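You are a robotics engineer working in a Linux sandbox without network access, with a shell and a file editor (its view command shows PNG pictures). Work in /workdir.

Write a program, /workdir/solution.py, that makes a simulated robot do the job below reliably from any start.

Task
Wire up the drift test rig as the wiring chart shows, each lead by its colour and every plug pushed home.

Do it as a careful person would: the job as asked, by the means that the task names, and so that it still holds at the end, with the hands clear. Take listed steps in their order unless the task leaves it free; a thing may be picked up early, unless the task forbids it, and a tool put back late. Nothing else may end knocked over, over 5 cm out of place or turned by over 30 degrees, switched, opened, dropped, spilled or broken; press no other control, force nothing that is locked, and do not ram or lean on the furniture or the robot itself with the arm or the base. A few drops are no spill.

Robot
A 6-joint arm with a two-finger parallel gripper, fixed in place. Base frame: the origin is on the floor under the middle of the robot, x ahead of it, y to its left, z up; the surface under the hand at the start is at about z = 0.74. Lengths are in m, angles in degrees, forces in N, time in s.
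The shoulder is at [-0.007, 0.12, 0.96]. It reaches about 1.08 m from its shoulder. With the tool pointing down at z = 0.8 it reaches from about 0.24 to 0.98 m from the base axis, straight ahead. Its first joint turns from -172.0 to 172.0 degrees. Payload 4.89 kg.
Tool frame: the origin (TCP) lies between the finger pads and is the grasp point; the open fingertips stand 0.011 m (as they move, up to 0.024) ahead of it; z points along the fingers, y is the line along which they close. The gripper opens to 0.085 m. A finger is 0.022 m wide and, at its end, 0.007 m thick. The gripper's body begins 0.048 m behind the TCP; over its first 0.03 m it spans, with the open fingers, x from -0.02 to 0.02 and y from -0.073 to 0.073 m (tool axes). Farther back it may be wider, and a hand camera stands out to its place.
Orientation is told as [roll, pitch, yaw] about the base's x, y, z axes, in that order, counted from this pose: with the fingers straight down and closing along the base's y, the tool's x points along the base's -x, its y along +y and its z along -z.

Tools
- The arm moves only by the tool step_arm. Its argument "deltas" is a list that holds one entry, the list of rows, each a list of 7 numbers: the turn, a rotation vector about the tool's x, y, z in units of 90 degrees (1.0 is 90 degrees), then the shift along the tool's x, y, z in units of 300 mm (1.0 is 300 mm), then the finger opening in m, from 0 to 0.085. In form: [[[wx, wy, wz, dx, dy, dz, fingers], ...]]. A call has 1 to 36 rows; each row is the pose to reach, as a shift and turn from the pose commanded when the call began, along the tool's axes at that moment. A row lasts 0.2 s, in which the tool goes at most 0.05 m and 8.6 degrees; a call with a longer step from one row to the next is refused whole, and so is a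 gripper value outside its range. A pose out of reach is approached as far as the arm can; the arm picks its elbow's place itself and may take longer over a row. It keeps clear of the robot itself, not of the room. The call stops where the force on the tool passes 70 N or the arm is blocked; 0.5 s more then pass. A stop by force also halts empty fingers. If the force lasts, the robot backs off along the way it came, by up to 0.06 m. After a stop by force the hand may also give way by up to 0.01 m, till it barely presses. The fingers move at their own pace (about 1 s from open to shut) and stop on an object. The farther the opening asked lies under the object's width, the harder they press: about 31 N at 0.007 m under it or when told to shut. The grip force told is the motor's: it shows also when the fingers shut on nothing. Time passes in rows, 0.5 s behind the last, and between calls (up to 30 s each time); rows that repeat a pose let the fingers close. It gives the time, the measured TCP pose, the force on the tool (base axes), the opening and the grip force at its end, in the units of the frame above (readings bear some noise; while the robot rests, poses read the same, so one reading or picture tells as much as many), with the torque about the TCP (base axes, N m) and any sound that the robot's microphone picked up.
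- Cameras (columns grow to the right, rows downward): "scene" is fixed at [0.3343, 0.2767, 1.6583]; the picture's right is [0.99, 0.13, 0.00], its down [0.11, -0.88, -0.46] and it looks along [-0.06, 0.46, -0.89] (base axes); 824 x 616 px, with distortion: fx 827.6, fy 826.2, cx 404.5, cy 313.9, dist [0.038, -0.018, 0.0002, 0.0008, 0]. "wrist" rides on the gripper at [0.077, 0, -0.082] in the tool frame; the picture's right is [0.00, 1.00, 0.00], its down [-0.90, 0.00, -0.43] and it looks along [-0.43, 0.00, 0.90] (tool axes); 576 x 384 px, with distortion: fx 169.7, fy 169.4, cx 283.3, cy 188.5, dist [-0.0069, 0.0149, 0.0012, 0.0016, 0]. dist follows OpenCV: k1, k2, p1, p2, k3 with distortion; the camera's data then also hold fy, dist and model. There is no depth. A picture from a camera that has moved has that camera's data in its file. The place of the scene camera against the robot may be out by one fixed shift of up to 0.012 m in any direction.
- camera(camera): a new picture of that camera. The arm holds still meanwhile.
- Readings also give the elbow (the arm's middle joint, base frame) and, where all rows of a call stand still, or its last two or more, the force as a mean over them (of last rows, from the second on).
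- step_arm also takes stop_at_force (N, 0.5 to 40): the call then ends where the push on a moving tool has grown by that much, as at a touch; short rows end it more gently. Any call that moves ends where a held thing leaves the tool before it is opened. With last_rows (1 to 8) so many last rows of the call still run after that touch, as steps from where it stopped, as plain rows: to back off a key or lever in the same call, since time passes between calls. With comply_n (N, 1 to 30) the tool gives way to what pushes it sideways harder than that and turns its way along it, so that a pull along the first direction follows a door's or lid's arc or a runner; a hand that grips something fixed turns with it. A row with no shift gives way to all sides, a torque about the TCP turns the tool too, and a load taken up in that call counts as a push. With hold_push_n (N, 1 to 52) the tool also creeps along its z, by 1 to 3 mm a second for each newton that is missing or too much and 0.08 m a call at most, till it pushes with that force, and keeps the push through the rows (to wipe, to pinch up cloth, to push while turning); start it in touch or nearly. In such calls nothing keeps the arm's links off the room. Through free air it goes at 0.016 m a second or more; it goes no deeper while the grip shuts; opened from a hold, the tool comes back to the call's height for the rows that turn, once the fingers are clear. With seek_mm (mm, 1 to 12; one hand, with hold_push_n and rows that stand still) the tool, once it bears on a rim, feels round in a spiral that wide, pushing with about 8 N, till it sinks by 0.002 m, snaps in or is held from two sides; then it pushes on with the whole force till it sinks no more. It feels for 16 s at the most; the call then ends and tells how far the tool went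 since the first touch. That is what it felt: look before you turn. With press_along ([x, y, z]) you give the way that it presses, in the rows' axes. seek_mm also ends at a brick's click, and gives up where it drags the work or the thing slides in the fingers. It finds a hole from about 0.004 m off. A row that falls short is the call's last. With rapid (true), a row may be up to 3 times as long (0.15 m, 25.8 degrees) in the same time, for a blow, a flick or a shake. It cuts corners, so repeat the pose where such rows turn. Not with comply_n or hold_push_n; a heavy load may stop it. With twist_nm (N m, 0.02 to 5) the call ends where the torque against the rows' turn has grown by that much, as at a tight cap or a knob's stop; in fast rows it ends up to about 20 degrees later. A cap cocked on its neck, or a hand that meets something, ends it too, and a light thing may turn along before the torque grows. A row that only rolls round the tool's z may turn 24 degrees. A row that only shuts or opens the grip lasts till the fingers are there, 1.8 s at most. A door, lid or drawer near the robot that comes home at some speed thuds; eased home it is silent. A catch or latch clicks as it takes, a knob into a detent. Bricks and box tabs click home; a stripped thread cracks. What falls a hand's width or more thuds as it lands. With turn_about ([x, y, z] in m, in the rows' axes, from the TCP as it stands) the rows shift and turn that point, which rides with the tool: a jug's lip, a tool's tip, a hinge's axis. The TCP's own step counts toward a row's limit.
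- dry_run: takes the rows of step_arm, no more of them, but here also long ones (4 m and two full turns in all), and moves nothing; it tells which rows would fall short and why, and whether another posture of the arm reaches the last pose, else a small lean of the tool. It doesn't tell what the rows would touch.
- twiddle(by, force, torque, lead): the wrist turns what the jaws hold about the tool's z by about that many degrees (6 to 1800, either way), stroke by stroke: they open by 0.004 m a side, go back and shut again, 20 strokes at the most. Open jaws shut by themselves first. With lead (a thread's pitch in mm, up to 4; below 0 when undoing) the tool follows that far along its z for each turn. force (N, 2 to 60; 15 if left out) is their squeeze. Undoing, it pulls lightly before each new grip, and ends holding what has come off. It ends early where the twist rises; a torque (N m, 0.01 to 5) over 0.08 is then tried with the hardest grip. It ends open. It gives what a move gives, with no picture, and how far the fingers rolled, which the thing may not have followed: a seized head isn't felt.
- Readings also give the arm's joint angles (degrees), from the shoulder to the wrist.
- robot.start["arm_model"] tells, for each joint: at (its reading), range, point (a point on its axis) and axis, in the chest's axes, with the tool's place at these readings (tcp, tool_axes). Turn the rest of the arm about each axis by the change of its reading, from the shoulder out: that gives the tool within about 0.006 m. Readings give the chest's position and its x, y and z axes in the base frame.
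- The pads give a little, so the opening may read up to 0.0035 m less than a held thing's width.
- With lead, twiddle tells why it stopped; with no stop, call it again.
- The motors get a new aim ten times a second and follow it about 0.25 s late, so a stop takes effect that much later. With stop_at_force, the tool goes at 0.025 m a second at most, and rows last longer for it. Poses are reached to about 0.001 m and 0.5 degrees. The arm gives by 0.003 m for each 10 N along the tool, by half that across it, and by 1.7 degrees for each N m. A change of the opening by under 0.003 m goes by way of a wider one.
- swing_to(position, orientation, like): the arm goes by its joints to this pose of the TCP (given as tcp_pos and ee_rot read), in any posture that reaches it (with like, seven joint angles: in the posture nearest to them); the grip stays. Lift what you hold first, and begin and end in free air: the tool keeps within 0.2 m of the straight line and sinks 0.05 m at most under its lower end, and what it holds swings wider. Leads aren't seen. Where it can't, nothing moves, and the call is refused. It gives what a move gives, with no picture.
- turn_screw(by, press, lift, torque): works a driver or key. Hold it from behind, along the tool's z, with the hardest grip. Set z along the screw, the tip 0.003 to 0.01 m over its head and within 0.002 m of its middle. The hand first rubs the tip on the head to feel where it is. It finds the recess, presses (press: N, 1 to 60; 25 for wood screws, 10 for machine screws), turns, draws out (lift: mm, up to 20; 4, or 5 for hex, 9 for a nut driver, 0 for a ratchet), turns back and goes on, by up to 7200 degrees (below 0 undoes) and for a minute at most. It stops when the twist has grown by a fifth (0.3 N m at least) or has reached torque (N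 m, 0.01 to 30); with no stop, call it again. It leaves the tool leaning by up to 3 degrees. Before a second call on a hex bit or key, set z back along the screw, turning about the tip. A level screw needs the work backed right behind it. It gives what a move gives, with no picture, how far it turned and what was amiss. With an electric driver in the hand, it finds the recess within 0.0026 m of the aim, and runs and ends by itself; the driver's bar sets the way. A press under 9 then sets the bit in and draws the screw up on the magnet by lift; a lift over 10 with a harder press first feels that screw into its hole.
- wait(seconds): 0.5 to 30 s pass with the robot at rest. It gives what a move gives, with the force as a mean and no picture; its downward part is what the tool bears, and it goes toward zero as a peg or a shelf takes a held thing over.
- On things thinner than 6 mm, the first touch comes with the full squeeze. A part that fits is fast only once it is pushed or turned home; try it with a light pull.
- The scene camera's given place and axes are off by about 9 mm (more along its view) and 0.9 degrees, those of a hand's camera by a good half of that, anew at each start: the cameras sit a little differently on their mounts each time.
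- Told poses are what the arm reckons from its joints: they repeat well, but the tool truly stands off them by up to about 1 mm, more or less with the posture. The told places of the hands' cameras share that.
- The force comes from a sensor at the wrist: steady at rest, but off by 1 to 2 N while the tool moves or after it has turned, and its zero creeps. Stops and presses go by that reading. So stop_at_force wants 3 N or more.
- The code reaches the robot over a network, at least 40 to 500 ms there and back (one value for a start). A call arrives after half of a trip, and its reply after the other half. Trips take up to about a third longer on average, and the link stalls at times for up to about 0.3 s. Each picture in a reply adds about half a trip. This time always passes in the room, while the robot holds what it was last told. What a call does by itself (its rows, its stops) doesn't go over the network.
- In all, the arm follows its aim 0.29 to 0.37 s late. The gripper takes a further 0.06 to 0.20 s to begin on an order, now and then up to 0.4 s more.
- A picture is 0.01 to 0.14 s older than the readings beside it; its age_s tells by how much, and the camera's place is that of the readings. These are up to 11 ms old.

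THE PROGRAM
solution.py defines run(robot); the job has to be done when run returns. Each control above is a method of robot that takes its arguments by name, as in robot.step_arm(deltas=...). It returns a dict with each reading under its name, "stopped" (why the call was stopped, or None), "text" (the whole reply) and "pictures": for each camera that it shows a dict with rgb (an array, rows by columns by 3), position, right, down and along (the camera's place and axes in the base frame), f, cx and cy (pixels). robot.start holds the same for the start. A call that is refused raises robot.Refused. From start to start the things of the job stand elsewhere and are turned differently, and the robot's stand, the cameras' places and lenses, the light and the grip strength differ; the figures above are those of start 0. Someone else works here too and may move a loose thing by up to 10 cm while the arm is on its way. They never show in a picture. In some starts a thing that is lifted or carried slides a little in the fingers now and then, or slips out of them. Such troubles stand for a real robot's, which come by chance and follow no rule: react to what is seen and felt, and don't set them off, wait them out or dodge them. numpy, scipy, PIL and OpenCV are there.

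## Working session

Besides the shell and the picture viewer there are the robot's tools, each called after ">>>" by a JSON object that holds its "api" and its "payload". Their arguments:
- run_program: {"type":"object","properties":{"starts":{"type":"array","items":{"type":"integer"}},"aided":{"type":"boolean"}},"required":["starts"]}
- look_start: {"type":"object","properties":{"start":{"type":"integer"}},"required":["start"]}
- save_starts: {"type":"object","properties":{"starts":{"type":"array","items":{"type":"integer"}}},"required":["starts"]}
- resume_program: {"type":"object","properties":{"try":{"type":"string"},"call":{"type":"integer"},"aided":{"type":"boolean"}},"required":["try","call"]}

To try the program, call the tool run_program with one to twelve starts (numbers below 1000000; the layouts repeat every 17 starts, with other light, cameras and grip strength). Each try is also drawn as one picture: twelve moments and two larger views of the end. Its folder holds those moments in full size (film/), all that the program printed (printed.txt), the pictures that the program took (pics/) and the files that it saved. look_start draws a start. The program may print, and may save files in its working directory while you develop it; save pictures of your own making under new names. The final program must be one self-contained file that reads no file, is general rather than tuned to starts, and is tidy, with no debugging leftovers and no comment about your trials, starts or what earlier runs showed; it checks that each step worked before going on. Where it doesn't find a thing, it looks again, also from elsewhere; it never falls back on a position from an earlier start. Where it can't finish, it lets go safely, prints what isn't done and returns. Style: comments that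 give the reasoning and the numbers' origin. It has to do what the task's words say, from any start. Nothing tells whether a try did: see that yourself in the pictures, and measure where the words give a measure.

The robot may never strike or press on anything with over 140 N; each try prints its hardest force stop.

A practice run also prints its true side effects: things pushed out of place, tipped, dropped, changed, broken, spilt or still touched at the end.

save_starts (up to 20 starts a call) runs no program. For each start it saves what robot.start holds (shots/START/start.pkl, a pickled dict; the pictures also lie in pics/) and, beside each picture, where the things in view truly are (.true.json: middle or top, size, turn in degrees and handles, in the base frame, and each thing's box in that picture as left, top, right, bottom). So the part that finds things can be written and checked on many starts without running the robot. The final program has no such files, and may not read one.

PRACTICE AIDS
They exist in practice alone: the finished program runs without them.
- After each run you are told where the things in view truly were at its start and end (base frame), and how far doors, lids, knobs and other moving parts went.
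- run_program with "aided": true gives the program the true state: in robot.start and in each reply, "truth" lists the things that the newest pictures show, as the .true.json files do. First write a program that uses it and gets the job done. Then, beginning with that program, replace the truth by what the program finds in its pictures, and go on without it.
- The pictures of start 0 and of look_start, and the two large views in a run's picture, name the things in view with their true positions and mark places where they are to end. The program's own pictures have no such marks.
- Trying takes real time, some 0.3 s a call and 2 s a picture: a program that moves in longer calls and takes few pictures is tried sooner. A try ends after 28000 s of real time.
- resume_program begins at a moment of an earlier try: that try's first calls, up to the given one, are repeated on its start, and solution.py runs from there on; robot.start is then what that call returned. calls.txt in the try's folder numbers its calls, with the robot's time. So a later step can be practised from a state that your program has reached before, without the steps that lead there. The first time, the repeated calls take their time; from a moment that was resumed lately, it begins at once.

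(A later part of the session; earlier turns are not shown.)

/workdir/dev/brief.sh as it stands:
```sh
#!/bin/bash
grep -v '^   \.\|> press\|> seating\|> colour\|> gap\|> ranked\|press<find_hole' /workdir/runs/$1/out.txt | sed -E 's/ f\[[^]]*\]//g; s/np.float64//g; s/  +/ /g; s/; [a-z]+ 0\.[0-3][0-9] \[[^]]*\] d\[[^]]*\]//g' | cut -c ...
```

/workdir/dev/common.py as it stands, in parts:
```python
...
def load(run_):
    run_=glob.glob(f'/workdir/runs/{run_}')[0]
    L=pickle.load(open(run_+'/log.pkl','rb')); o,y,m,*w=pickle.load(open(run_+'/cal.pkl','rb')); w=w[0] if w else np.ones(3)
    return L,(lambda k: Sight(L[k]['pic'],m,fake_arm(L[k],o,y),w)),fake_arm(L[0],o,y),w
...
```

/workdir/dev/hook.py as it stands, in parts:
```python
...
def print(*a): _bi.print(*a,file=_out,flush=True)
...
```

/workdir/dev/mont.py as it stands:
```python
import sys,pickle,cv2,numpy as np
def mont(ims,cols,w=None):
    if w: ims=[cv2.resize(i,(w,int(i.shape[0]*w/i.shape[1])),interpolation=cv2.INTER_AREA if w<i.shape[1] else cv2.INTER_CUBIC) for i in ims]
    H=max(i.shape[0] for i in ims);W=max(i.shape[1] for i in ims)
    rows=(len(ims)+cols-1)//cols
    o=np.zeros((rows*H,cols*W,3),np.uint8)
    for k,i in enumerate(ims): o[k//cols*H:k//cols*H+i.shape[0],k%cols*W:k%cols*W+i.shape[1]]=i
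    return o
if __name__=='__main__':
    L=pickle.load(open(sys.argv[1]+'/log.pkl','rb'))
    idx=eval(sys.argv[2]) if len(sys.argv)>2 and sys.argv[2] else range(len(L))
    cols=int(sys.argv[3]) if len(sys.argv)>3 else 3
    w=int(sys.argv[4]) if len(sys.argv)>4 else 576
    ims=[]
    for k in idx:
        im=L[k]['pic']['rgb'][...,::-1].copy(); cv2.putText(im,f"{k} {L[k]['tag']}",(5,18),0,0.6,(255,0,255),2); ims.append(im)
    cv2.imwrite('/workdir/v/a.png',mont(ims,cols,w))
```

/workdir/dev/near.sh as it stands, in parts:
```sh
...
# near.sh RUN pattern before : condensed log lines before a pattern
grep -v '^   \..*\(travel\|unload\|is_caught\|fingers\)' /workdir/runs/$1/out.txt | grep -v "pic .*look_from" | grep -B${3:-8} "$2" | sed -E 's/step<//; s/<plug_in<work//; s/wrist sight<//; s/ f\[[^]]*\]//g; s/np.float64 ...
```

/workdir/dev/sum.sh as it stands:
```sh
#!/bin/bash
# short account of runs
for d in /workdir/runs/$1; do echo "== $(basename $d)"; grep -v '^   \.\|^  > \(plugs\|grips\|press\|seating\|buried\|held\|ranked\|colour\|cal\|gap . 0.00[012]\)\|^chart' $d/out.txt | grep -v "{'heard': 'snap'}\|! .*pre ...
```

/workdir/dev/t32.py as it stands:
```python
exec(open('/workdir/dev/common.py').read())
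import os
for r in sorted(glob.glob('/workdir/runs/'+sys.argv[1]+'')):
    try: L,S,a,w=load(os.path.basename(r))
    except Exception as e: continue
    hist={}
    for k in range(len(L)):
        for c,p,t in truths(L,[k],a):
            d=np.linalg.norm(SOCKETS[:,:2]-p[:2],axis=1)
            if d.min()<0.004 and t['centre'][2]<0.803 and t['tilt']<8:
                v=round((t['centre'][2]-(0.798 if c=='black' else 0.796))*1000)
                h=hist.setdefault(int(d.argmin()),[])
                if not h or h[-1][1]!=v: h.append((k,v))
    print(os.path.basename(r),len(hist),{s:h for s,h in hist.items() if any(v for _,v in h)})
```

>>> {"api": "run_program", "payload": {"starts": [212,213,214,215,216,217], "aided": true}}

```text
start 212: the program ran to its end; ended at 554 s after 340 calls; force stops 0; side effects: none; picture: runs/024_start212/film.png
truly, at the start (base frame, m): red lead middle [0.312, 0.617, 0.743]; red plug middle [0.342, 0.685, 0.746], turned -42.0 degrees; red plug middle [0.377, 0.654, 0.746], turned -42.0 degrees; yellow lead middle [0.427, 0.466, 0.743]; yellow plug middle [0.449, 0.538, 0.746], turned -36.0 degrees; yellow plug middle [0.487, 0.511, 0.746], turned -35.0 degrees; blue lead middle [0.229, 0.738, 0.743]; blue plug middle [0.284, 0.788, 0.746], turned -66.0 degrees; blue plug middle [0.303, 0.746, 0.746], turned -66.0 degrees; black lead middle [0.355, 0.56, 0.743]; black plug middle [0.398, 0.619, 0.746], turned -54.0 degrees; black plug middle [0.425, 0.581, 0.746], turned -54.0 degrees; blue mailer left inner wall middle [0.606, 0.463, 0.741], turned to -0.0 degrees (shut 90.0, open 0.0); blue mailer left wall top middle [0.633, 0.436, 0.741], turned to -0.0 degrees (shut 90.0, open 0.0); door lever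 middle [-0.059, 0.75, 1.021], turned to -0.0 degrees (shut 0.0, open 40.0); blue mailer left front ear middle [0.611, 0.337, 0.741], turned to -0.0 degrees (shut 90.0, open 0.0)
truly, at the end (base frame, m): red lead middle [0.411, 0.806, 0.864]; red plug middle [0.438, 0.771, 0.796], turned 135.0 degrees; red plug middle [0.377, 0.832, 0.796], turned 135.0 degrees; yellow lead middle [0.436, 0.779, 0.865]; yellow plug middle [0.464, 0.745, 0.796], turned 134.0 degrees; yellow plug middle [0.402, 0.807, 0.795], turned 135.0 degrees; blue lead middle [0.526, 0.692, 0.863]; blue plug middle [0.554, 0.656, 0.796], turned 135.0 degrees; blue plug middle [0.489, 0.72, 0.796], turned 136.0 degrees; black lead middle [0.558, 0.657, 0.862]; black plug middle [0.595, 0.614, 0.798], turned 136.0 degrees; black plug middle [0.515, 0.694, 0.798], turned 135.0 degrees; blue mailer left inner wall middle [0.606, 0.463, 0.741], turned to -0.0 degrees (shut 90.0, open 0.0); blue mailer left wall top middle [0.633, 0.436, 0.741], turned to -0.0 degrees (shut 90.0, open 0.0); blue mailer left outer wall middle [0.66, 0.409, 0.741], turned to -0.0 degrees (shut 90.0, open 0.0); wiring chart middle [0.593, 0.909, 0.873], turned -48.0 degrees
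truly, parts that move: blue mailer left inner wall turns from 90 (shut) to 0 (open) degrees: -0 at the start, -0 to -0 on the way, -0 at the end; blue mailer left wall top turns from 90 (shut) to 0 (open) degrees: -0 at the start, -0 to -0 on the way, -0 at the end; door lever turns from 0 (shut) to 40 (open) degrees: -0 at the start, -0 to -0 on the way, -0 at the end; blue mailer left front ear turns from 90 (shut) to 0 (open) degrees: -0 at the start, -0 to -0 on the way, -0 at the end; blue mailer left outer wall turns from 90 (shut) to 0 (open) degrees: -0 at the start, -0 to -0 on the way, -0 at the end; blue mailer left back ear turns from 90 (shut) to 0 (open) degrees: 0 at the start, 0 to 0 on the way, 0 at the end; blue mailer left lid wing turns from 90 (shut) to 0 (open) degrees: 0 at the start, 0 to 0 on the way, 0 at the end

start 213: the program ran to its end; ended at 571 s after 345 calls; force stops 0; side effects: none; picture: runs/024_start213/film.png
truly, at the start (base frame, m): red lead middle [0.32, 0.611, 0.743]; red plug middle [0.358, 0.675, 0.746], turned -48.0 degrees; red plug middle [0.389, 0.641, 0.746], turned -48.0 degrees; yellow lead middle [0.373, 0.429, 0.742]; yellow plug middle [0.405, 0.497, 0.746], turned -43.0 degrees; yellow plug middle [0.439, 0.466, 0.746], turned -43.0 degrees; blue lead middle [0.208, 0.674, 0.743]; blue plug middle [0.258, 0.729, 0.746], turned -60.0 degrees; blue plug middle [0.281, 0.689, 0.746], turned -60.0 degrees; black lead middle [0.406, 0.531, 0.743]; black plug middle [0.44, 0.588, 0.746], turned -38.0 degrees; black plug middle [0.476, 0.56, 0.746], turned -38.0 degrees; blue mailer left front ear middle [0.576, 0.301, 0.741], turned to -0.0 degrees (shut 90.0, open 0.0); blue mailer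 left inner wall middle [0.571, 0.428, 0.741], turned to -0.0 degrees (shut 90.0, open 0.0); blue mailer left wall top middle [0.598, 0.401, 0.741], turned to -0.0 degrees (shut 90.0, open 0.0); blue mailer left outer wall middle [0.625, 0.373, 0.741], turned to -0.0 degrees (shut 90.0, open 0.0)
truly, at the end (base frame, m): red lead middle [0.377, 0.771, 0.864]; red plug middle [0.403, 0.736, 0.796], turned 134.0 degrees; red plug middle [0.342, 0.797, 0.796], turned 135.0 degrees; yellow lead middle [0.401, 0.743, 0.865]; yellow plug middle [0.428, 0.71, 0.796], turned 134.0 degrees; yellow plug middle [0.367, 0.771, 0.796], turned 135.0 degrees; blue lead middle [0.49, 0.657, 0.863]; blue plug middle [0.518, 0.62, 0.796], turned 135.0 degrees; blue plug middle [0.454, 0.685, 0.796], turned 134.0 degrees; black lead middle [0.527, 0.617, 0.86]; black plug middle [0.56, 0.579, 0.798], turned 135.0 degrees; black plug middle [0.479, 0.659, 0.798], turned 135.0 degrees; blue mailer left inner wall middle [0.571, 0.428, 0.741], turned to -0.0 degrees (shut 90.0, open 0.0); blue mailer left wall top middle [0.598, 0.401, 0.741], turned to -0.0 degrees (shut 90.0, open 0.0); blue mailer left outer wall middle [0.625, 0.373, 0.741], turned to -0.0 degrees (shut 90.0, open 0.0); wiring chart middle [0.557, 0.878, 0.873], turned -43.0 degrees
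truly, parts that move: blue mailer left front ear turns from 90 (shut) to 0 (open) degrees: -0 at the start, -0 to -0 on the way, -0 at the end; blue mailer left inner wall turns from 90 (shut) to 0 (open) degrees: -0 at the start, -0 to -0 on the way, -0 at the end; blue mailer left wall top turns from 90 (shut) to 0 (open) degrees: -0 at the start, -0 to -0 on the way, -0 at the end; blue mailer left outer wall turns from 90 (shut) to 0 (open) degrees: -0 at the start, -0 to -0 on the way, -0 at the end; blue mailer left back ear turns from 90 (shut) to 0 (open) degrees: 0 at the start, 0 to 0 on the way, 0 at the end

start 214: the program ran to its end; ended at 675 s after 421 calls; force stops 0; side effects: none; picture: runs/024_start214/film.png
truly, at the start (base frame, m): red lead middle [0.311, 0.583, 0.743]; red plug middle [0.334, 0.654, 0.746], turned -36.0 degrees; red plug middle [0.372, 0.627, 0.746], turned -36.0 degrees; yellow lead middle [0.403, 0.43, 0.743]; yellow plug middle [0.416, 0.503, 0.746], turned -27.0 degrees; yellow plug middle [0.457, 0.482, 0.746], turned -27.0 degrees; blue lead middle [0.213, 0.698, 0.743]; blue plug middle [0.241, 0.767, 0.746], turned -40.0 degrees; blue plug middle [0.276, 0.738, 0.746], turned -39.0 degrees; black lead middle [0.373, 0.544, 0.743]; black plug middle [0.408, 0.608, 0.746], turned -47.0 degrees; black plug middle [0.439, 0.575, 0.746], turned -47.0 degrees; door lever middle [-0.094, 0.715, 1.021], turned to -0.0 degrees (shut 0.0, open 40.0)
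truly, at the end (base frame, m): red lead middle [0.376, 0.77, 0.864]; red plug middle [0.403, 0.735, 0.796], turned 135.0 degrees; red plug middle [0.342, 0.797, 0.796], turned 135.0 degrees; yellow lead middle [0.396, 0.736, 0.864]; yellow plug middle [0.429, 0.71, 0.796], turned 135.0 degrees; yellow plug middle [0.367, 0.772, 0.796], turned 134.0 degrees; blue lead middle [0.49, 0.656, 0.864]; blue plug middle [0.518, 0.62, 0.796], turned 135.0 degrees; blue plug middle [0.454, 0.684, 0.796], turned 132.0 degrees; black lead middle [0.522, 0.621, 0.862]; black plug middle [0.56, 0.578, 0.798], turned 135.0 degrees; black plug middle [0.48, 0.659, 0.798], turned 136.0 degrees; blue mailer left inner wall middle [0.571, 0.428, 0.741], turned to -0.0 degrees (shut 90.0, open 0.0); blue mailer left wall top middle [0.598, 0.401, 0.741], turned to -0.0 degrees (shut 90.0, open 0.0); blue mailer left outer wall middle [0.625, 0.373, 0.741], turned to -0.0 degrees (shut 90.0, open 0.0); blue mailer left front ear middle [0.576, 0.301, 0.741], turned to -0.0 degrees (shut 90.0, open 0.0)
truly, parts that move: door lever turns from 0 (shut) to 40 (open) degrees: -0 at the start, -0 to -0 on the way, -0 at the end; blue mailer left inner wall turns from 90 (shut) to 0 (open) degrees: -0 at the start, -0 to -0 on the way, -0 at the end; blue mailer left wall top turns from 90 (shut) to 0 (open) degrees: -0 at the start, -0 to -0 on the way, -0 at the end; blue mailer left outer wall turns from 90 (shut) to 0 (open) degrees: -0 at the start, -0 to -0 on the way, -0 at the end; blue mailer left back ear turns from 90 (shut) to 0 (open) degrees: 0 at the start, 0 to 0 on the way, 0 at the end; blue mailer left front ear turns from 90 (shut) to 0 (open) degrees: -0 at the start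, -0 to -0 on the way, -0 at the end

start 215: the program ran to its end; ended at 707 s after 454 calls; force stops 0; side effects: none; picture: runs/024_start215/film.png
truly, at the start (base frame, m): red lead middle [0.415, 0.553, 0.743]; red plug middle [0.445, 0.621, 0.746], turned -42.0 degrees; red plug middle [0.479, 0.591, 0.746], turned -42.0 degrees; yellow lead middle [0.48, 0.425, 0.743]; yellow plug middle [0.536, 0.475, 0.746], turned -66.0 degrees; yellow plug middle [0.554, 0.433, 0.746], turned -66.0 degrees; blue lead middle [0.288, 0.64, 0.743]; blue plug middle [0.341, 0.693, 0.746], turned -62.0 degrees; blue plug middle [0.362, 0.652, 0.746], turned -62.0 degrees; black lead middle [0.509, 0.488, 0.743]; black plug middle [0.538, 0.545, 0.746], turned -31.0 degrees; black plug middle [0.578, 0.521, 0.746], turned -31.0 degrees; blue mailer left front ear middle [0.682, 0.266, 0.741], turned to -0.0 degrees (shut 90.0, open 0.0); blue mailer front wall middle [0.758, 0.189, 0.741], turned to 0.0 degrees (shut 90.0, open 0.0); blue mailer right front ear middle [0.834, 0.114, 0.741], turned to -0.0 degrees (shut 90.0, open 0.0); blue mailer left outer wall middle [0.731, 0.338, 0.741], turned to -0.0 degrees (shut 90.0, open 0.0)
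truly, at the end (base frame, m): red lead middle [0.481, 0.734, 0.864]; red plug middle [0.509, 0.7, 0.796], turned 136.0 degrees; red plug middle [0.448, 0.762, 0.796], turned 135.0 degrees; yellow lead middle [0.507, 0.71, 0.864]; yellow plug middle [0.534, 0.675, 0.796], turned 136.0 degrees; yellow plug middle [0.473, 0.736, 0.795], turned 129.0 degrees; blue lead middle [0.6, 0.629, 0.861]; blue plug middle [0.624, 0.585, 0.796], turned 135.0 degrees; blue plug middle [0.56, 0.649, 0.796], turned 134.0 degrees; black lead middle [0.643, 0.589, 0.834]; black plug middle [0.666, 0.544, 0.799], turned 143.0 degrees; black plug middle [0.585, 0.624, 0.798], turned 135.0 degrees; blue mailer left inner wall middle [0.677, 0.392, 0.741], turned to -0.0 degrees (shut 90.0, open 0.0); blue mailer left wall top middle [0.704, 0.366, 0.741], turned to -0.0 degrees (shut 90.0, open 0.0); blue mailer left outer wall middle [0.731, 0.338, 0.741], turned to -0.0 degrees (shut 90.0, open 0.0); wiring chart middle [0.679, 0.826, 0.873], turned -48.0 degrees
truly, parts that move: blue mailer left front ear turns from 90 (shut) to 0 (open) degrees: -0 at the start, -0 to -0 on the way, -0 at the end; blue mailer front wall turns from 90 (shut) to 0 (open) degrees: 0 at the start, 0 to 0 on the way, 0 at the end; blue mailer right front ear turns from 90 (shut) to 0 (open) degrees: -0 at the start, -0 to -0 on the way, -0 at the end; blue mailer left outer wall turns from 90 (shut) to 0 (open) degrees: -0 at the start, -0 to -0 on the way, -0 at the end; blue mailer left inner wall turns from 90 (shut) to 0 (open) degrees: -0 at the start, -0 to -0 on the way, -0 at the end; blue mailer left wall top turns from 90 (shut) to 0 (open) degrees: -0 at the start, -0 to -0 on the way, -0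 at the end; door lever turns from 0 (shut) to 40 (open) degrees: -0 at the start, -0 to -0 on the way, -0 at the end; blue mailer left back ear turns from 90 (shut) to 0 (open) degrees: 0 at the start, 0 to 0 on the way, 0 at the end

start 216: the program ran to its end; ended at 598 s after 344 calls; force stops 0; side effects: none; picture: runs/024_start216/film.png
truly, at the start (base frame, m): red lead middle [0.466, 0.596, 0.743]; red plug middle [0.487, 0.667, 0.746], turned -35.0 degrees; red plug middle [0.525, 0.641, 0.746], turned -35.0 degrees; yellow lead middle [0.55, 0.433, 0.743]; yellow plug middle [0.584, 0.499, 0.746], turned -45.0 degrees; yellow plug middle [0.616, 0.467, 0.746], turned -45.0 degrees; blue lead middle [0.341, 0.72, 0.743]; blue plug middle [0.393, 0.774, 0.746], turned -62.0 degrees; blue plug middle [0.414, 0.733, 0.746], turned -62.0 degrees; black lead middle [0.526, 0.533, 0.743]; black plug middle [0.548, 0.602, 0.746], turned -36.0 degrees; black plug middle [0.586, 0.575, 0.746], turned -36.0 degrees; door middle [-0.157, 0.511, 0.999], turned to 0.0 degrees (shut 0.0, open 100.0); door lever middle [0.047, 0.715, 1.021], turned to -0.0 degrees (shut 0.0, open 40.0)
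truly, at the end (base frame, m): red lead middle [0.518, 0.771, 0.864]; red plug middle [0.544, 0.736, 0.796], turned 135.0 degrees; red plug middle [0.483, 0.797, 0.796], turned 135.0 degrees; yellow lead middle [0.542, 0.744, 0.865]; yellow plug middle [0.57, 0.71, 0.796], turned 135.0 degrees; yellow plug middle [0.509, 0.772, 0.796], turned 135.0 degrees; blue lead middle [0.632, 0.657, 0.863]; blue plug middle [0.66, 0.62, 0.796], turned 135.0 degrees; blue plug middle [0.595, 0.685, 0.796], turned 139.0 degrees; black lead middle [0.664, 0.622, 0.862]; black plug middle [0.701, 0.579, 0.798], turned 134.0 degrees; black plug middle [0.621, 0.659, 0.798], turned 134.0 degrees; blue mailer left inner wall middle [0.712, 0.428, 0.741], turned to -0.0 degrees (shut 90.0, open 0.0); blue mailer left wall top middle [0.739, 0.401, 0.741], turned to -0.0 degrees (shut 90.0, open 0.0); wiring chart middle [0.717, 0.854, 0.873], turned -46.0 degrees; blue mailer left outer wall middle [0.767, 0.373, 0.741], turned to -0.0 degrees (shut 90.0, open 0.0)
truly, parts that move: door turns from 0 (shut) to 100 (open) degrees: 0 at the start, 0 to 0 on the way, 0 at the end; door lever turns from 0 (shut) to 40 (open) degrees: -0 at the start, -0 to -0 on the way, -0 at the end; blue mailer left inner wall turns from 90 (shut) to 0 (open) degrees: -0 at the start, -0 to -0 on the way, -0 at the end; blue mailer left wall top turns from 90 (shut) to 0 (open) degrees: -0 at the start, -0 to -0 on the way, -0 at the end; blue mailer left outer wall turns from 90 (shut) to 0 (open) degrees: -0 at the start, -0 to -0 on the way, -0 at the end; blue mailer left front ear turns from 90 (shut) to 0 (open) degrees: -0 at the start, -0 to -0 on the way, -0 at the end; blue mailer left back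 ear turns from 90 (shut) to 0 (open) degrees: 0 at the start, 0 to 0 on the way, 0 at the end

start 217: the program ran to its end; ended at 595 s after 334 calls; force stops 0; side effects: none; picture: runs/024_start217/film.png
truly, at the start (base frame, m): red lead middle [0.41, 0.511, 0.743]; red plug middle [0.455, 0.57, 0.746], turned -54.0 degrees; red plug middle [0.48, 0.532, 0.746], turned -55.0 degrees; yellow lead middle [0.57, 0.4, 0.743]; yellow plug middle [0.604, 0.467, 0.746], turned -45.0 degrees; yellow plug middle [0.636, 0.434, 0.746], turned -45.0 degrees; blue lead middle [0.395, 0.576, 0.743]; blue plug middle [0.389, 0.65, 0.746], turned -14.0 degrees; blue plug middle [0.434, 0.64, 0.746], turned -13.0 degrees; black lead middle [0.528, 0.441, 0.743]; black plug middle [0.533, 0.513, 0.746], turned -22.0 degrees; black plug middle [0.575, 0.496, 0.746], turned -22.0 degrees; blue mailer left inner wall middle [0.712, 0.357, 0.741], turned to -0.0 degrees (shut 90.0, open 0.0); blue mailer left front ear middle [0.718, 0.231, 0.741], turned to -0.0 degrees (shut 90.0, open 0.0); blue mailer left wall top middle [0.739, 0.33, 0.741], turned to -0.0 degrees (shut 90.0, open 0.0); blue mailer left outer wall middle [0.767, 0.303, 0.741], turned to -0.0 degrees (shut 90.0, open 0.0)
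truly, at the end (base frame, m): red lead middle [0.519, 0.7, 0.864]; red plug middle [0.544, 0.665, 0.796], turned 136.0 degrees; red plug middle [0.483, 0.726, 0.796], turned 122.0 degrees; yellow lead middle [0.543, 0.672, 0.865]; yellow plug middle [0.57, 0.639, 0.796], turned 135.0 degrees; yellow plug middle [0.509, 0.701, 0.796], turned 135.0 degrees; blue lead middle [0.632, 0.586, 0.863]; blue plug middle [0.66, 0.549, 0.796], turned 135.0 degrees; blue plug middle [0.595, 0.614, 0.796], turned 135.0 degrees; black lead middle [0.665, 0.551, 0.862]; black plug middle [0.702, 0.508, 0.798], turned 135.0 degrees; black plug middle [0.621, 0.588, 0.798], turned 125.0 degrees; blue mailer left inner wall middle [0.712, 0.357, 0.741], turned to -0.0 degrees (shut 90.0, open 0.0); blue mailer left wall top middle [0.739, 0.33, 0.741], turned to -0.0 degrees (shut 90.0, open 0.0); blue mailer left outer wall middle [0.767, 0.303, 0.741], turned to -0.0 degrees (shut 90.0, open 0.0); wiring chart middle [0.704, 0.805, 0.873], turned -41.0 degrees
truly, parts that move: blue mailer left inner wall turns from 90 (shut) to 0 (open) degrees: -0 at the start, -0 to -0 on the way, -0 at the end; blue mailer left front ear turns from 90 (shut) to 0 (open) degrees: -0 at the start, -0 to -0 on the way, -0 at the end; blue mailer left wall top turns from 90 (shut) to 0 (open) degrees: -0 at the start, -0 to -0 on the way, -0 at the end; blue mailer left outer wall turns from 90 (shut) to 0 (open) degrees: -0 at the start, -0 to -0 on the way, -0 at the end; door lever turns from 0 (shut) to 40 (open) degrees: -0 at the start, -0 to -0 on the way, -0 at the end; blue mailer left lid wing turns from 90 (shut) to 0 (open) degrees: 0 at the start, 0 to 0 on the way, 0 at the end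; blue mailer left back ear turns from 90 (shut) to 0 (open) degrees: 0 at the start, 0 to 0 on the way, 0 at the end; blue mailer back wall turns from 90 (shut) to 0 (open) degrees: -0 at the start, -0 to -0 on the way, -0 at the end
```

```bash
cd /workdir && dev/sum.sh '024*' 170; python3 dev/t32.py '024*'
```

```text
== 024_start212
 hov1; OK red L 1;  hov2; OK red X;  hov1; OK yellow Y;  hov1; OK yellow L 2;  hov0; OK blue L 3;  hov1; OK blue OUT;  hov1; OK black PS 5 V;  hov1; OK black L 5 V; 
INJECT doubt 3
the yellow plug is not seen home in L 2
OK yellow L 2; 
INJECT doubt 4
gap4=0.0030; 
the blue plug is not seen home in L 3
OK blue L 3; 
done: all eight plugs are home, as the chart shows
real 701 cpu 39
== 024_start213
 hov1; OK red X;  hov10;  hov15;  hov7; OK red L 1;  hov1; OK yellow Y;  hov1; OK yellow L 2;  hov1; OK blue OUT;  hov0; OK blue L 3;  hov1; OK black L 5 V;  hov1; OK black PS 5 V; 
INJECT doubt 3
the yellow plug is not seen home in L 2
OK yellow L 2; 
INJECT doubt 4
the blue plug is not seen home in L 3
OK blue L 3; 
done: all eight plugs are home, as the chart shows
real 745 cpu 42
== 024_start214
 hov19;  hov24;  hov19;  hov32;  hovC; 
trying again: the yellow plug does not snap into Y
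  ! #62 put_down<free_hand F[-0.1, 1.3, 1.8] w0.012 the force on the tool changed by as much as was ask 
  ! #86 move<carry F[-0.1, -0.8, -0.6] w0.0 the held thing left the tool; the commanded pose is  
trying again: the red plug has left the fingers
 hov1; OK red L 1;  hov2; OK red X;  hov5;  hov9;  hov1; OK yellow L 2;  hov2; OK yellow Y;  hov1; OK blue OUT;  hov1; OK blue L 3;  hov1; OK black PS 5 V;  hov0; OK black L 5 V; 
INJECT doubt 3
the yellow plug is not seen home in L 2
OK yellow L 2; 
INJECT doubt 4
gap4=0.0030; 
the blue plug is not seen home in L 3
OK blue L 3; 
done: all eight plugs are home, as the chart shows
real 898 cpu 63
== 024_start215
 hov5;  hov9;  hov2;  hov14;  hov2; OK yellow L 2;  hov1; OK yellow Y;  hov1; OK blue OUT;  hov1; OK blue L 3;  hov1; OK red X;  hov3;  hov2; OK red L 1; 
  ! #242 find_hole<plug_in F[-0.2, 0.0, 1.3] w0.0122 guard 
 hov0;  hov4; OK black PS 5 V; 
  ! #271 pick<plug_in F[-0.3, 0.2, 2.7] w0.0179 guard 
trying again: the fingers met something beside the black plug
gap7=0.0041; 
the black plug is not seen home in PS 5 V
OK black PS 5 V;  hov0; OK black L 5 V; 
INJECT doubt 1
the yellow plug is not seen home in Y
OK yellow Y; 
INJECT doubt 6
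gap6=0.0035; 
the blue plug is not seen home in OUT
OK blue OUT; 
done: all eight plugs are home, as the chart shows
real 954 cpu 62
== 024_start216
 hov2;  hov2; OK red L 1;  hov0; OK red X;  hov1; OK yellow Y;  hov1; OK yellow L 2;  hov0; OK blue L 3;  hov2; OK blue OUT;  hov1; OK black PS 5 V;  hov1; OK black L 5 V; 
INJECT doubt 3
the yellow plug is not seen home in L 2
OK yellow L 2; 
INJECT doubt 4
gap4=0.0032; 
the blue plug is not seen home in L 3
OK blue L 3; 
done: all eight plugs are home, as the chart shows
real 773 cpu 39
== 024_start217
 hov1; OK red L 1;  hov1; OK red X;  hov1; OK yellow Y;  hov1; OK yellow L 2;  hov1; OK blue OUT;  hov1; OK blue L 3;  hov1; OK black PS 5 V;  hov1; OK black L 5 V; 
INJECT doubt 0
gap0=0.0031; 
the red plug is not seen home in X
OK red X; 
INJECT doubt 5
the black plug is not seen home in L 5 V
OK black L 5 V; 
done: all eight plugs are home, as the chart shows
real 747 cpu 40
024_start212 8 {1: [(29, -1)]}
024_start213 8 {}
024_start214 8 {}
024_start215 8 {1: [(21, 0), (91, -1)], 6: [(29, -1), (35, 0)], 7: [(59, 0), (65, 3), (71, 1)]}
024_start216 8 {4: [(44, -1), (66, 0)]}
024_start217 8 {}
```

View /workdir/runs/024_start215/film.png

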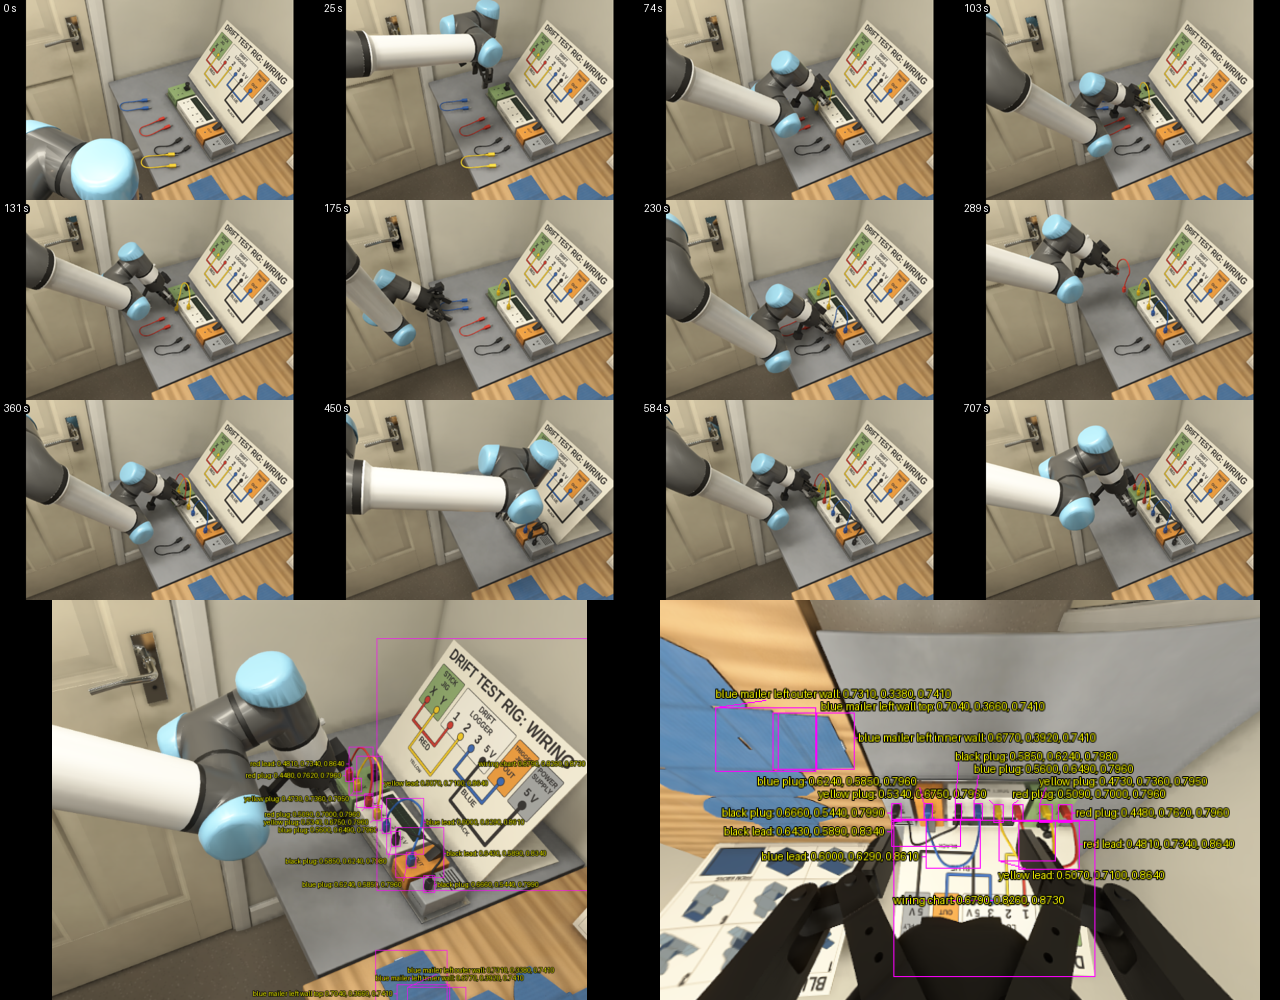

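```bash
cd /workdir && awk '/#236 /,/#325 /' runs/024_start215/out.txt | grep -v "travel\|pic [0-9]* wrist\|> seating\|> colour" | sed -E 's/ f\[[^]]*\]//g; s/np.float64//g; s/  +/ /g; s/<plug_in<work//' | cut -c1-190; python3 - <<'E'
import pickle,numpy as np
L=pickle.load(open('/workdir/runs/024_start215/log.pkl','rb'))
for k,e in enumerate(L):
    if k>=57 and e['truth']:
        for t in e['truth']:
            if t['name']=='black plug' and abs(t['centre'][0]-0.666)<0.005 and k%3==0: print(k,e['tag'],t['centre'],t['tilt'])
E
```

```text
 . #236 t=389.9 step<fingers<pick [0.5306, 0.5316, 0.7654] [0.4, 49.9, -120.8] F [0.2, -0.1, 0.4] w 0.0122 39.1 q7 160.4 
 > held Held(colour='black', tip=array([0.0099, 0. , 0.0423]), slant=(40.09903208732342), width=0.0122, side=(1.0)) true-belief [0.5 0.1 0.3] tilt 90
 . #237 t=397.4 step<move<carry [0.5541, 0.4997, 0.9514] [0.0, -39.9, 45.3] F [-3.0, 1.7, 0.1] w 0.0122 38.5 q7 -11.0 
 . #238 t=399.1 step<move<carry [0.607, 0.4826, 0.8584] [0.3, -40.3, 45.0] F [-3.6, 1.6, 0.7] w 0.0122 38.8 q7 -14.1 
 . #239 t=401.2 step<move<carry [0.6519, 0.5296, 0.8381] [-0.2, -40.1, 44.9] F [-3.1, 1.7, 2.9] w 0.0122 39.2 q7 -12.3 
 . #241 t=402.3 step<move<find_hole [0.6522, 0.5291, 0.8381] [-0.2, -40.2, 45.4] F [-3.2, 1.5, 4.5] w 0.0122 39.0 q7 -12.8 
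 ! #242 t=403.6 step<find_hole [0.6524, 0.5292, 0.8379] [-0.2, -40.1, 45.4] F [-0.2, 0.0, 1.3] w 0.0122 39.3 q7 -12.8 stopped in row 3: the force on the tool changed by as much as was aske 
 > hover [ 0.0002 -0.0001 0.0129] [-0.1413 0.1416 1.3 ] true-belief [-0.3 0.1 0.6] tilt 0
 ! #243 t=406.1 step<press<find_hole<plug_in [0.6533, 0.53, 0.8374] [0.4, -40.6, 45.0] F [0.3, 0.6, 2.2] w 0.0122 38.7 q7 -12.6 stopped in row 9: the force on the tool changed by as much as 
 > press [ 0.0018 -0.3088 0.0126] [0.6366 0.2114 2.2 ] true-belief [-0.2 0. -0. ] tilt 1
 . #244 t=407.8 step<move<withdraw<find_hole<plug_in [0.6528, 0.5292, 0.8449] [0.1, -39.9, 45.2] F [0.2, 0.1, -0.2] w 0.0122 38.6 q7 -12.8 
 . #245 t=408.9 step<move<find_hole [0.6527, 0.5299, 0.8524] [0.3, -36.3, 44.7] F [0.2, 0.2, -0.3] w 0.0122 39.0 q7 -12.6 
 . #246 t=410.6 step<find_hole [0.6526, 0.5297, 0.8418] [-0.3, -36.1, 45.1] F [-0.1, -0.6, -0.2] w 0.0122 38.8 q7 -12.8 
 > hover [-0.0002 -0.0001 0.0028] [-0.4954 -0.353 -0.2 ] true-belief [ 0.1 0.1 12.8] tilt 4
 . #247 t=414.1 step<press<find_hole<plug_in [0.6529, 0.5297, 0.8266] [-0.3, -36.1, 45.1] F [0.9, 0.3, 0.2] w 0.0122 38.5 q7 -12.8 
 > press [ 0.0001 -0.3093 -0.0124] [ 0.848 -0.4252 0.2 ] true-belief [-0.1 0.3 13. ] tilt 4
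 . #248 t=416.8 step<press<push_home<seat [0.6534, 0.5305, 0.8215] [-0.2, -36.6, 45.1] F [-0.9, 1.5, 6.9] w 0.0122 38.0 q7 -12.8 
 > press [ 0.0014 -0.309 -0.0173] [0.4262 1.6966 6.9 ] true-belief [ 0.1 0. 12.9] tilt 2
 ! #249 t=419.1 step<press<push_home<seat [0.6534, 0.5304, 0.8165] [-0.2, -36.6, 45.3] F [-2.5, 1.2, 11.8] w 0.0122 38.7 q7 -13.0 {'heard': 'snap'}
 > press [ 0.0014 -0.309 -0.0223] [-0.9163 2.6173 11.8 ] true-belief [-0.5 0.8 12.9] tilt 2
 . #250 t=421.2 step<press<push_home<seat [0.6531, 0.5301, 0.8161] [-0.3, -37.3, 45.3] F [-4.0, -0.1, 22.3] w 0.0122 38.2 q7 -13.0 
 > press [ 0.0016 -0.3091 -0.0225] [-2.896 2.761 22.3 ] true-belief [-1.2 0.1 13.1] tilt 1
 . #251 t=422.7 step<press<push_home<seat [0.653, 0.53, 0.816] [-0.3, -37.6, 45.4] F [-5.0, -0.6, 28.4] w 0.0122 38.6 q7 -13.0 
 > press [ 0.0017 -0.3091 -0.0225] [-3.9563 3.1158 28.4 ] true-belief [-1.2 0.1 13.1] tilt 1
the black plug is home in power supply 5 V
 . #252 t=423.8 step<unload [0.6532, 0.5302, 0.8163] [-0.2, -36.9, 45.3] F [-2.1, 1.1, 14.7] w 0.0122 38.7 q7 -13.0 
 . #253 t=424.9 step<unload [0.6535, 0.5305, 0.8165] [-0.2, -36.3, 45.2] F [-0.8, 1.3, 5.7] w 0.0122 39.0 q7 -13.0 
 . #254 t=426.0 step<unload [0.6536, 0.5306, 0.8166] [-0.1, -36.1, 45.2] F [-0.4, 2.2, 2.2] w 0.0122 38.8 q7 -13.0 
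 . #255 t=427.7 step<fingers<let_go [0.654, 0.5297, 0.8155] [-0.1, -36.1, 45.2] F [0.1, -0.1, 0.4] w 0.024 0.1 q7 -13.0 
 . #256 t=429.2 step<let_go [0.6284, 0.5048, 0.8643] [-0.1, -36.1, 45.2] F [0.0, -0.3, -0.2] w 0.024 0.0 q7 -13.7 
 > gap 7 0.0009000000000000001 
 > plugs [black 0.53 [ 24.6 -295.1 56.3] d[-0.52 -0.59 -0.61]; black 0.00 [ 58.8 -292.1 45.1] d[-0.87 -0.33 -0.37]; black 0.00 [ 12.2 -291.9 63.7] d[ 0.02 -0.56 -0.83]; black 0.00 [ 74.6 -28
 > grips [cost 3.8 at -15 op 0.024 att [62. 17. -5.]] 
 > ranked [('black', 3.0)] 
 > plugs [black 0.59 [ 37.2 -309.2 58. ] d[-0.48 0.65 -0.58]; black 0.52 [ 18.8 -285.9 54.7] d[-0.59 -0. -0.81]; black 0.00 [ 11.3 -307.2 40.8] d[-0.38 0.03 -0.92]] 
 > grips [cost 15.9 at -18 op 0.018 att [-0. 37. -3.]] 
 . #269 t=449.8 step<fingers<pick [0.5454, 0.5367, 0.9062] [17.0, -4.8, 105.8] F [-2.6, -1.8, 1.5] w 0.0176 0.0 q7 -73.9 
 . #270 t=452.5 step<move<pick [0.7075, 0.5425, 0.8396] [37.0, -1.7, 43.4] F [-4.5, -2.3, 4.0] w 0.0192 0.3 q7 -27.2 
 ! #271 t=454.7 step<pick [0.7014, 0.5519, 0.8231] [36.8, -2.4, 43.0] F [-0.3, 0.2, 2.7] w 0.0179 0.5 q7 -26.0 stopped in row 7: the force on the tool changed by as much as was aske 
trying again: the fingers met something beside the black plug
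 . #272 t=455.8 step<fingers<let_go<free_hand<work [0.701, 0.5515, 0.8221] [36.4, -2.2, 43.1] F [-0.1, -1.1, 2.0] w 0.0243 0.1 q7 -25.8 
 . #273 t=457.3 step<let_go<free_hand<work [0.7246, 0.5242, 0.8695] [36.3, -2.2, 43.0] F [0.2, 0.0, -0.8] w 0.024 0.0 q7 -28.4 
 > gap 7 0.004118518518518519 
the black plug is not seen home in power supply 5 V
 > plugs [black 0.75 [ -0.3 -308.5 58.1] d[-0.16 0.1 -0.98]; black 0.72 [ -15.2 -269.8 53.5] d[-0.99 0.05 -0.14]; black 0.43 [ -42.5 -269.2 77.5] d[-0.94 0.26 -0.21]; black 0.00 [ 59.6 -289.
 > grips [cost 1.8 at -16 op 0.018 att [ 90. 9. -54.]] 
 > ranked [('black', -12.2)] 
 > plugs [black 0.70 [ 0.6 -308.4 58.7] d[-0.07 -0.47 -0.88]] 
 > grips [cost 12.5 at -15 op 0.024 att [ 98. 9. -28.]] 
 . #286 t=483.5 step<fingers<pick [0.7052, 0.5137, 0.8574] [15.0, -53.1, 123.2] F [-1.5, 0.7, 0.6] w 0.0243 0.1 q7 -128.7 
 . #287 t=485.0 step<move<pick [0.6883, 0.5349, 0.8431] [9.8, -28.0, 138.3] F [-1.9, -0.2, 1.4] w 0.0243 0.2 q7 -119.9 
 . #288 t=487.1 step<pick [0.6762, 0.5406, 0.8203] [9.9, -27.7, 138.7] F [0.4, -0.7, 3.1] w 0.0243 0.2 q7 -119.4 
 . #289 t=488.6 step<fingers<pick [0.6774, 0.5413, 0.8211] [9.4, -27.7, 138.9] F [3.1, 3.0, 3.9] w 0.0115 39.0 q7 -119.4 
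 > held Held(colour='black', tip=array([0.0186, 0. , 0.0379]), slant=(54.82480681337221), width=0.0115, side=(1.0)) true-belief [0.2 1. 2.9] tilt 8
 . #290 t=491.6 step<press<push_home<plug_in [0.678, 0.5415, 0.8188] [9.2, -28.2, 139.0] F [1.3, 2.7, 22.2] w 0.0125 39.1 q7 -119.8 
 > press [ 0.0012 -0.3176 -0.0091] [ 2.8295 0.9867 22.2 ] true-belief [-0.5 1.1 3.1] tilt 8
 . #291 t=493.3 step<press<push_home<plug_in [0.6781, 0.5416, 0.8186] [9.3, -28.3, 139.0] F [0.9, -0.1, 28.0] w 0.0128 38.8 q7 -119.8 
 > press [ 0.0013 -0.3175 -0.0093] [ 0.5649 -0.7077 28. ] true-belief [-0.6 1.1 2.2] tilt 8
the black plug is home in power supply 5 V
 . #292 t=494.4 step<unload [0.6779, 0.5417, 0.8187] [9.2, -28.0, 139.0] F [3.0, 1.4, 10.6] w 0.0128 38.6 q7 -119.6 
 . #293 t=495.5 step<unload [0.6778, 0.5418, 0.8189] [9.3, -27.8, 139.0] F [3.9, 1.8, 5.3] w 0.0125 38.8 q7 -119.5 
 . #294 t=496.6 step<unload [0.6778, 0.5419, 0.819] [9.2, -27.7, 139.0] F [4.8, 2.2, 0.8] w 0.0128 38.3 q7 -119.4 
 . #295 t=498.7 step<fingers<let_go [0.6781, 0.5419, 0.8193] [9.0, -27.8, 139.1] F [0.0, -0.6, 0.4] w 0.0237 0.0 q7 -119.5 
 . #296 t=500.4 step<let_go [0.7037, 0.5306, 0.8711] [9.7, -27.5, 138.7] F [0.0, -0.2, -0.6] w 0.0237 0.1 q7 -120.6 
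 > gap 7 0.00108 
 > plugs [black 0.00 [ 68.3 -283.8 21.9] d[-0.93 0.09 0.35]; black 0.00 [ 46.5 -288. 46.1] d[ 0.92 -0.39 -0.06]; black 0.00 [ -4.5 -303. 81.3] d[ 0.86 -0.26 -0.43]] 
 > grips [] 
 > ranked [] 
 > plugs [black 0.76 [ -44.8 -259. 25.5] d[-0.7 -0.11 -0.71]] 
 > grips [cost 4.2 at -15 op 0.024 att [ 9. -0. -10.]] 
 > ranked [('black', -1.8)] 
 > plugs [black 0.79 [ -46.5 -258.7 26.6] d[-0.75 -0.08 -0.66]] 
 > grips [cost 5.6 at -15 op 0.024 att [ 5. -2. -6.]] 
 . #317 t=531.4 step<fingers<pick [0.5776, 0.5435, 0.8546] [-0.3, -10.3, 53.5] F [1.3, 0.7, -1.6] w 0.0237 0.1 q7 -18.1 
 . #318 t=532.6 step<move<pick [0.5936, 0.5433, 0.8163] [-1.5, -6.3, 49.9] F [1.8, 0.0, -0.5] w 0.0237 0.1 q7 -14.5 
 . #319 t=534.8 step<pick [0.5962, 0.5442, 0.7904] [-1.5, -6.3, 49.9] F [0.2, 0.1, -0.7] w 0.0237 0.0 q7 -14.6 
 . #320 t=536.1 step<fingers<pick [0.5962, 0.5441, 0.7905] [-1.5, -6.4, 49.9] F [0.5, 0.6, -0.8] w 0.0122 39.1 q7 -14.6 
 > held Held(colour='black', tip=array([0.018 , 0. , 0.0366]), slant=(55.01318052679468), width=0.0122, side=(-1.0)) true-belief [ 1.2 -0.2 1.8] tilt 49
 . #321 t=539.0 step<move<lift_to_front<carry<plug_in [0.5726, 0.5192, 0.8348] [-0.4, -55.0, 45.3] F [1.6, 2.4, -1.3] w 0.0122 38.4 q7 -8.3 
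 . #322 t=541.3 step<move<carry [0.5721, 0.6098, 0.8349] [0.4, -55.1, 44.6] F [1.2, 1.5, -1.5] w 0.0122 38.4 q7 -3.4 
 . #324 t=542.4 step<move<find_hole [0.5713, 0.6095, 0.8348] [-0.4, -54.9, 45.8] F [1.5, 1.7, -1.6] w 0.0122 39.2 q7 -4.1 
 . #325 t=544.1 step<find_hole [0.5711, 0.6093, 0.8246] [0.5, -55.1, 44.5] F [0.1, -0.3, -0.1] w 0.0122 39.0 q7 -3.4 
60 sight<look_from<look_at_socket [0.666, 0.544, 0.798] 2
60 sight<look_from<look_at_socket [0.664, 0.565, 0.803] 38
63 sight<look_closely<work [0.666, 0.544, 0.798] 2
63 sight<look_closely<work [0.662, 0.57, 0.799] 62
66 sight<look_from<look_at_socket [0.667, 0.544, 0.801] 4
69 sight<look_closely<work [0.667, 0.544, 0.801] 4
72 sight<look_from<look_at_socket [0.666, 0.544, 0.799] 4
75 sight<look_from<look_at_bench< [0.666, 0.544, 0.799] 4
78 sight<look_closely<work [0.666, 0.544, 0.799] 4
81 sight<check_colour<plug_in<wor [0.666, 0.544, 0.799] 1
84 sight<look_from<look_at_socket [0.666, 0.544, 0.799] 1
87 sight<look_from<look_at_socket [0.666, 0.544, 0.799] 1
90 sight<look_closely<work [0.666, 0.544, 0.799] 1
93 sight<look_from<look_at_socket [0.666, 0.544, 0.799] 1
96 sight<look_from<look_at_socket [0.666, 0.544, 0.799] 1
99 sight<look_from<look_at_socket [0.666, 0.544, 0.799] 1
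102 sight<look_from<look_at_bench< [0.666, 0.544, 0.799] 1
105 sight<look_from<look_at_socket [0.666, 0.544, 0.799] 1
108 sight<look_from<look_at_socket [0.666, 0.544, 0.799] 1
111 sight<look_from<look_at_bench< [0.666, 0.544, 0.799] 1
114 sight<look_from<look_at_bench< [0.666, 0.544, 0.799] 1
117 sight<look_from<look_at_bench< [0.666, 0.544, 0.799] 1
120 sight<look_from<look_at_socket [0.666, 0.544, 0.799] 1
123 sight<look_closely<work [0.666, 0.544, 0.799] 1
126 sight<look_from<look_at_socket [0.666, 0.544, 0.799] 1
129 sight<look_from<look_at_socket [0.666, 0.544, 0.799] 1
```

```bash
cd /workdir && grep "check_colour" runs/024_start215/out.txt; python3 dev/mont.py runs/024_start215 "[57,58,59,61]" 2 576
```

```text
   . #34 pic 13 wrist sight<check_colour<plug_in<work
   . #81 pic 20 wrist sight<check_colour<plug_in<work
   . #113 pic 28 wrist sight<check_colour<plug_in<work
   . #142 pic 35 wrist sight<check_colour<plug_in<work
   . #174 pic 43 wrist sight<check_colour<plug_in<work
   . #203 pic 50 wrist sight<check_colour<plug_in<work
   . #240 pic 58 wrist sight<check_colour<plug_in<work
   . #323 pic 81 wrist sight<check_colour<plug_in<work
```

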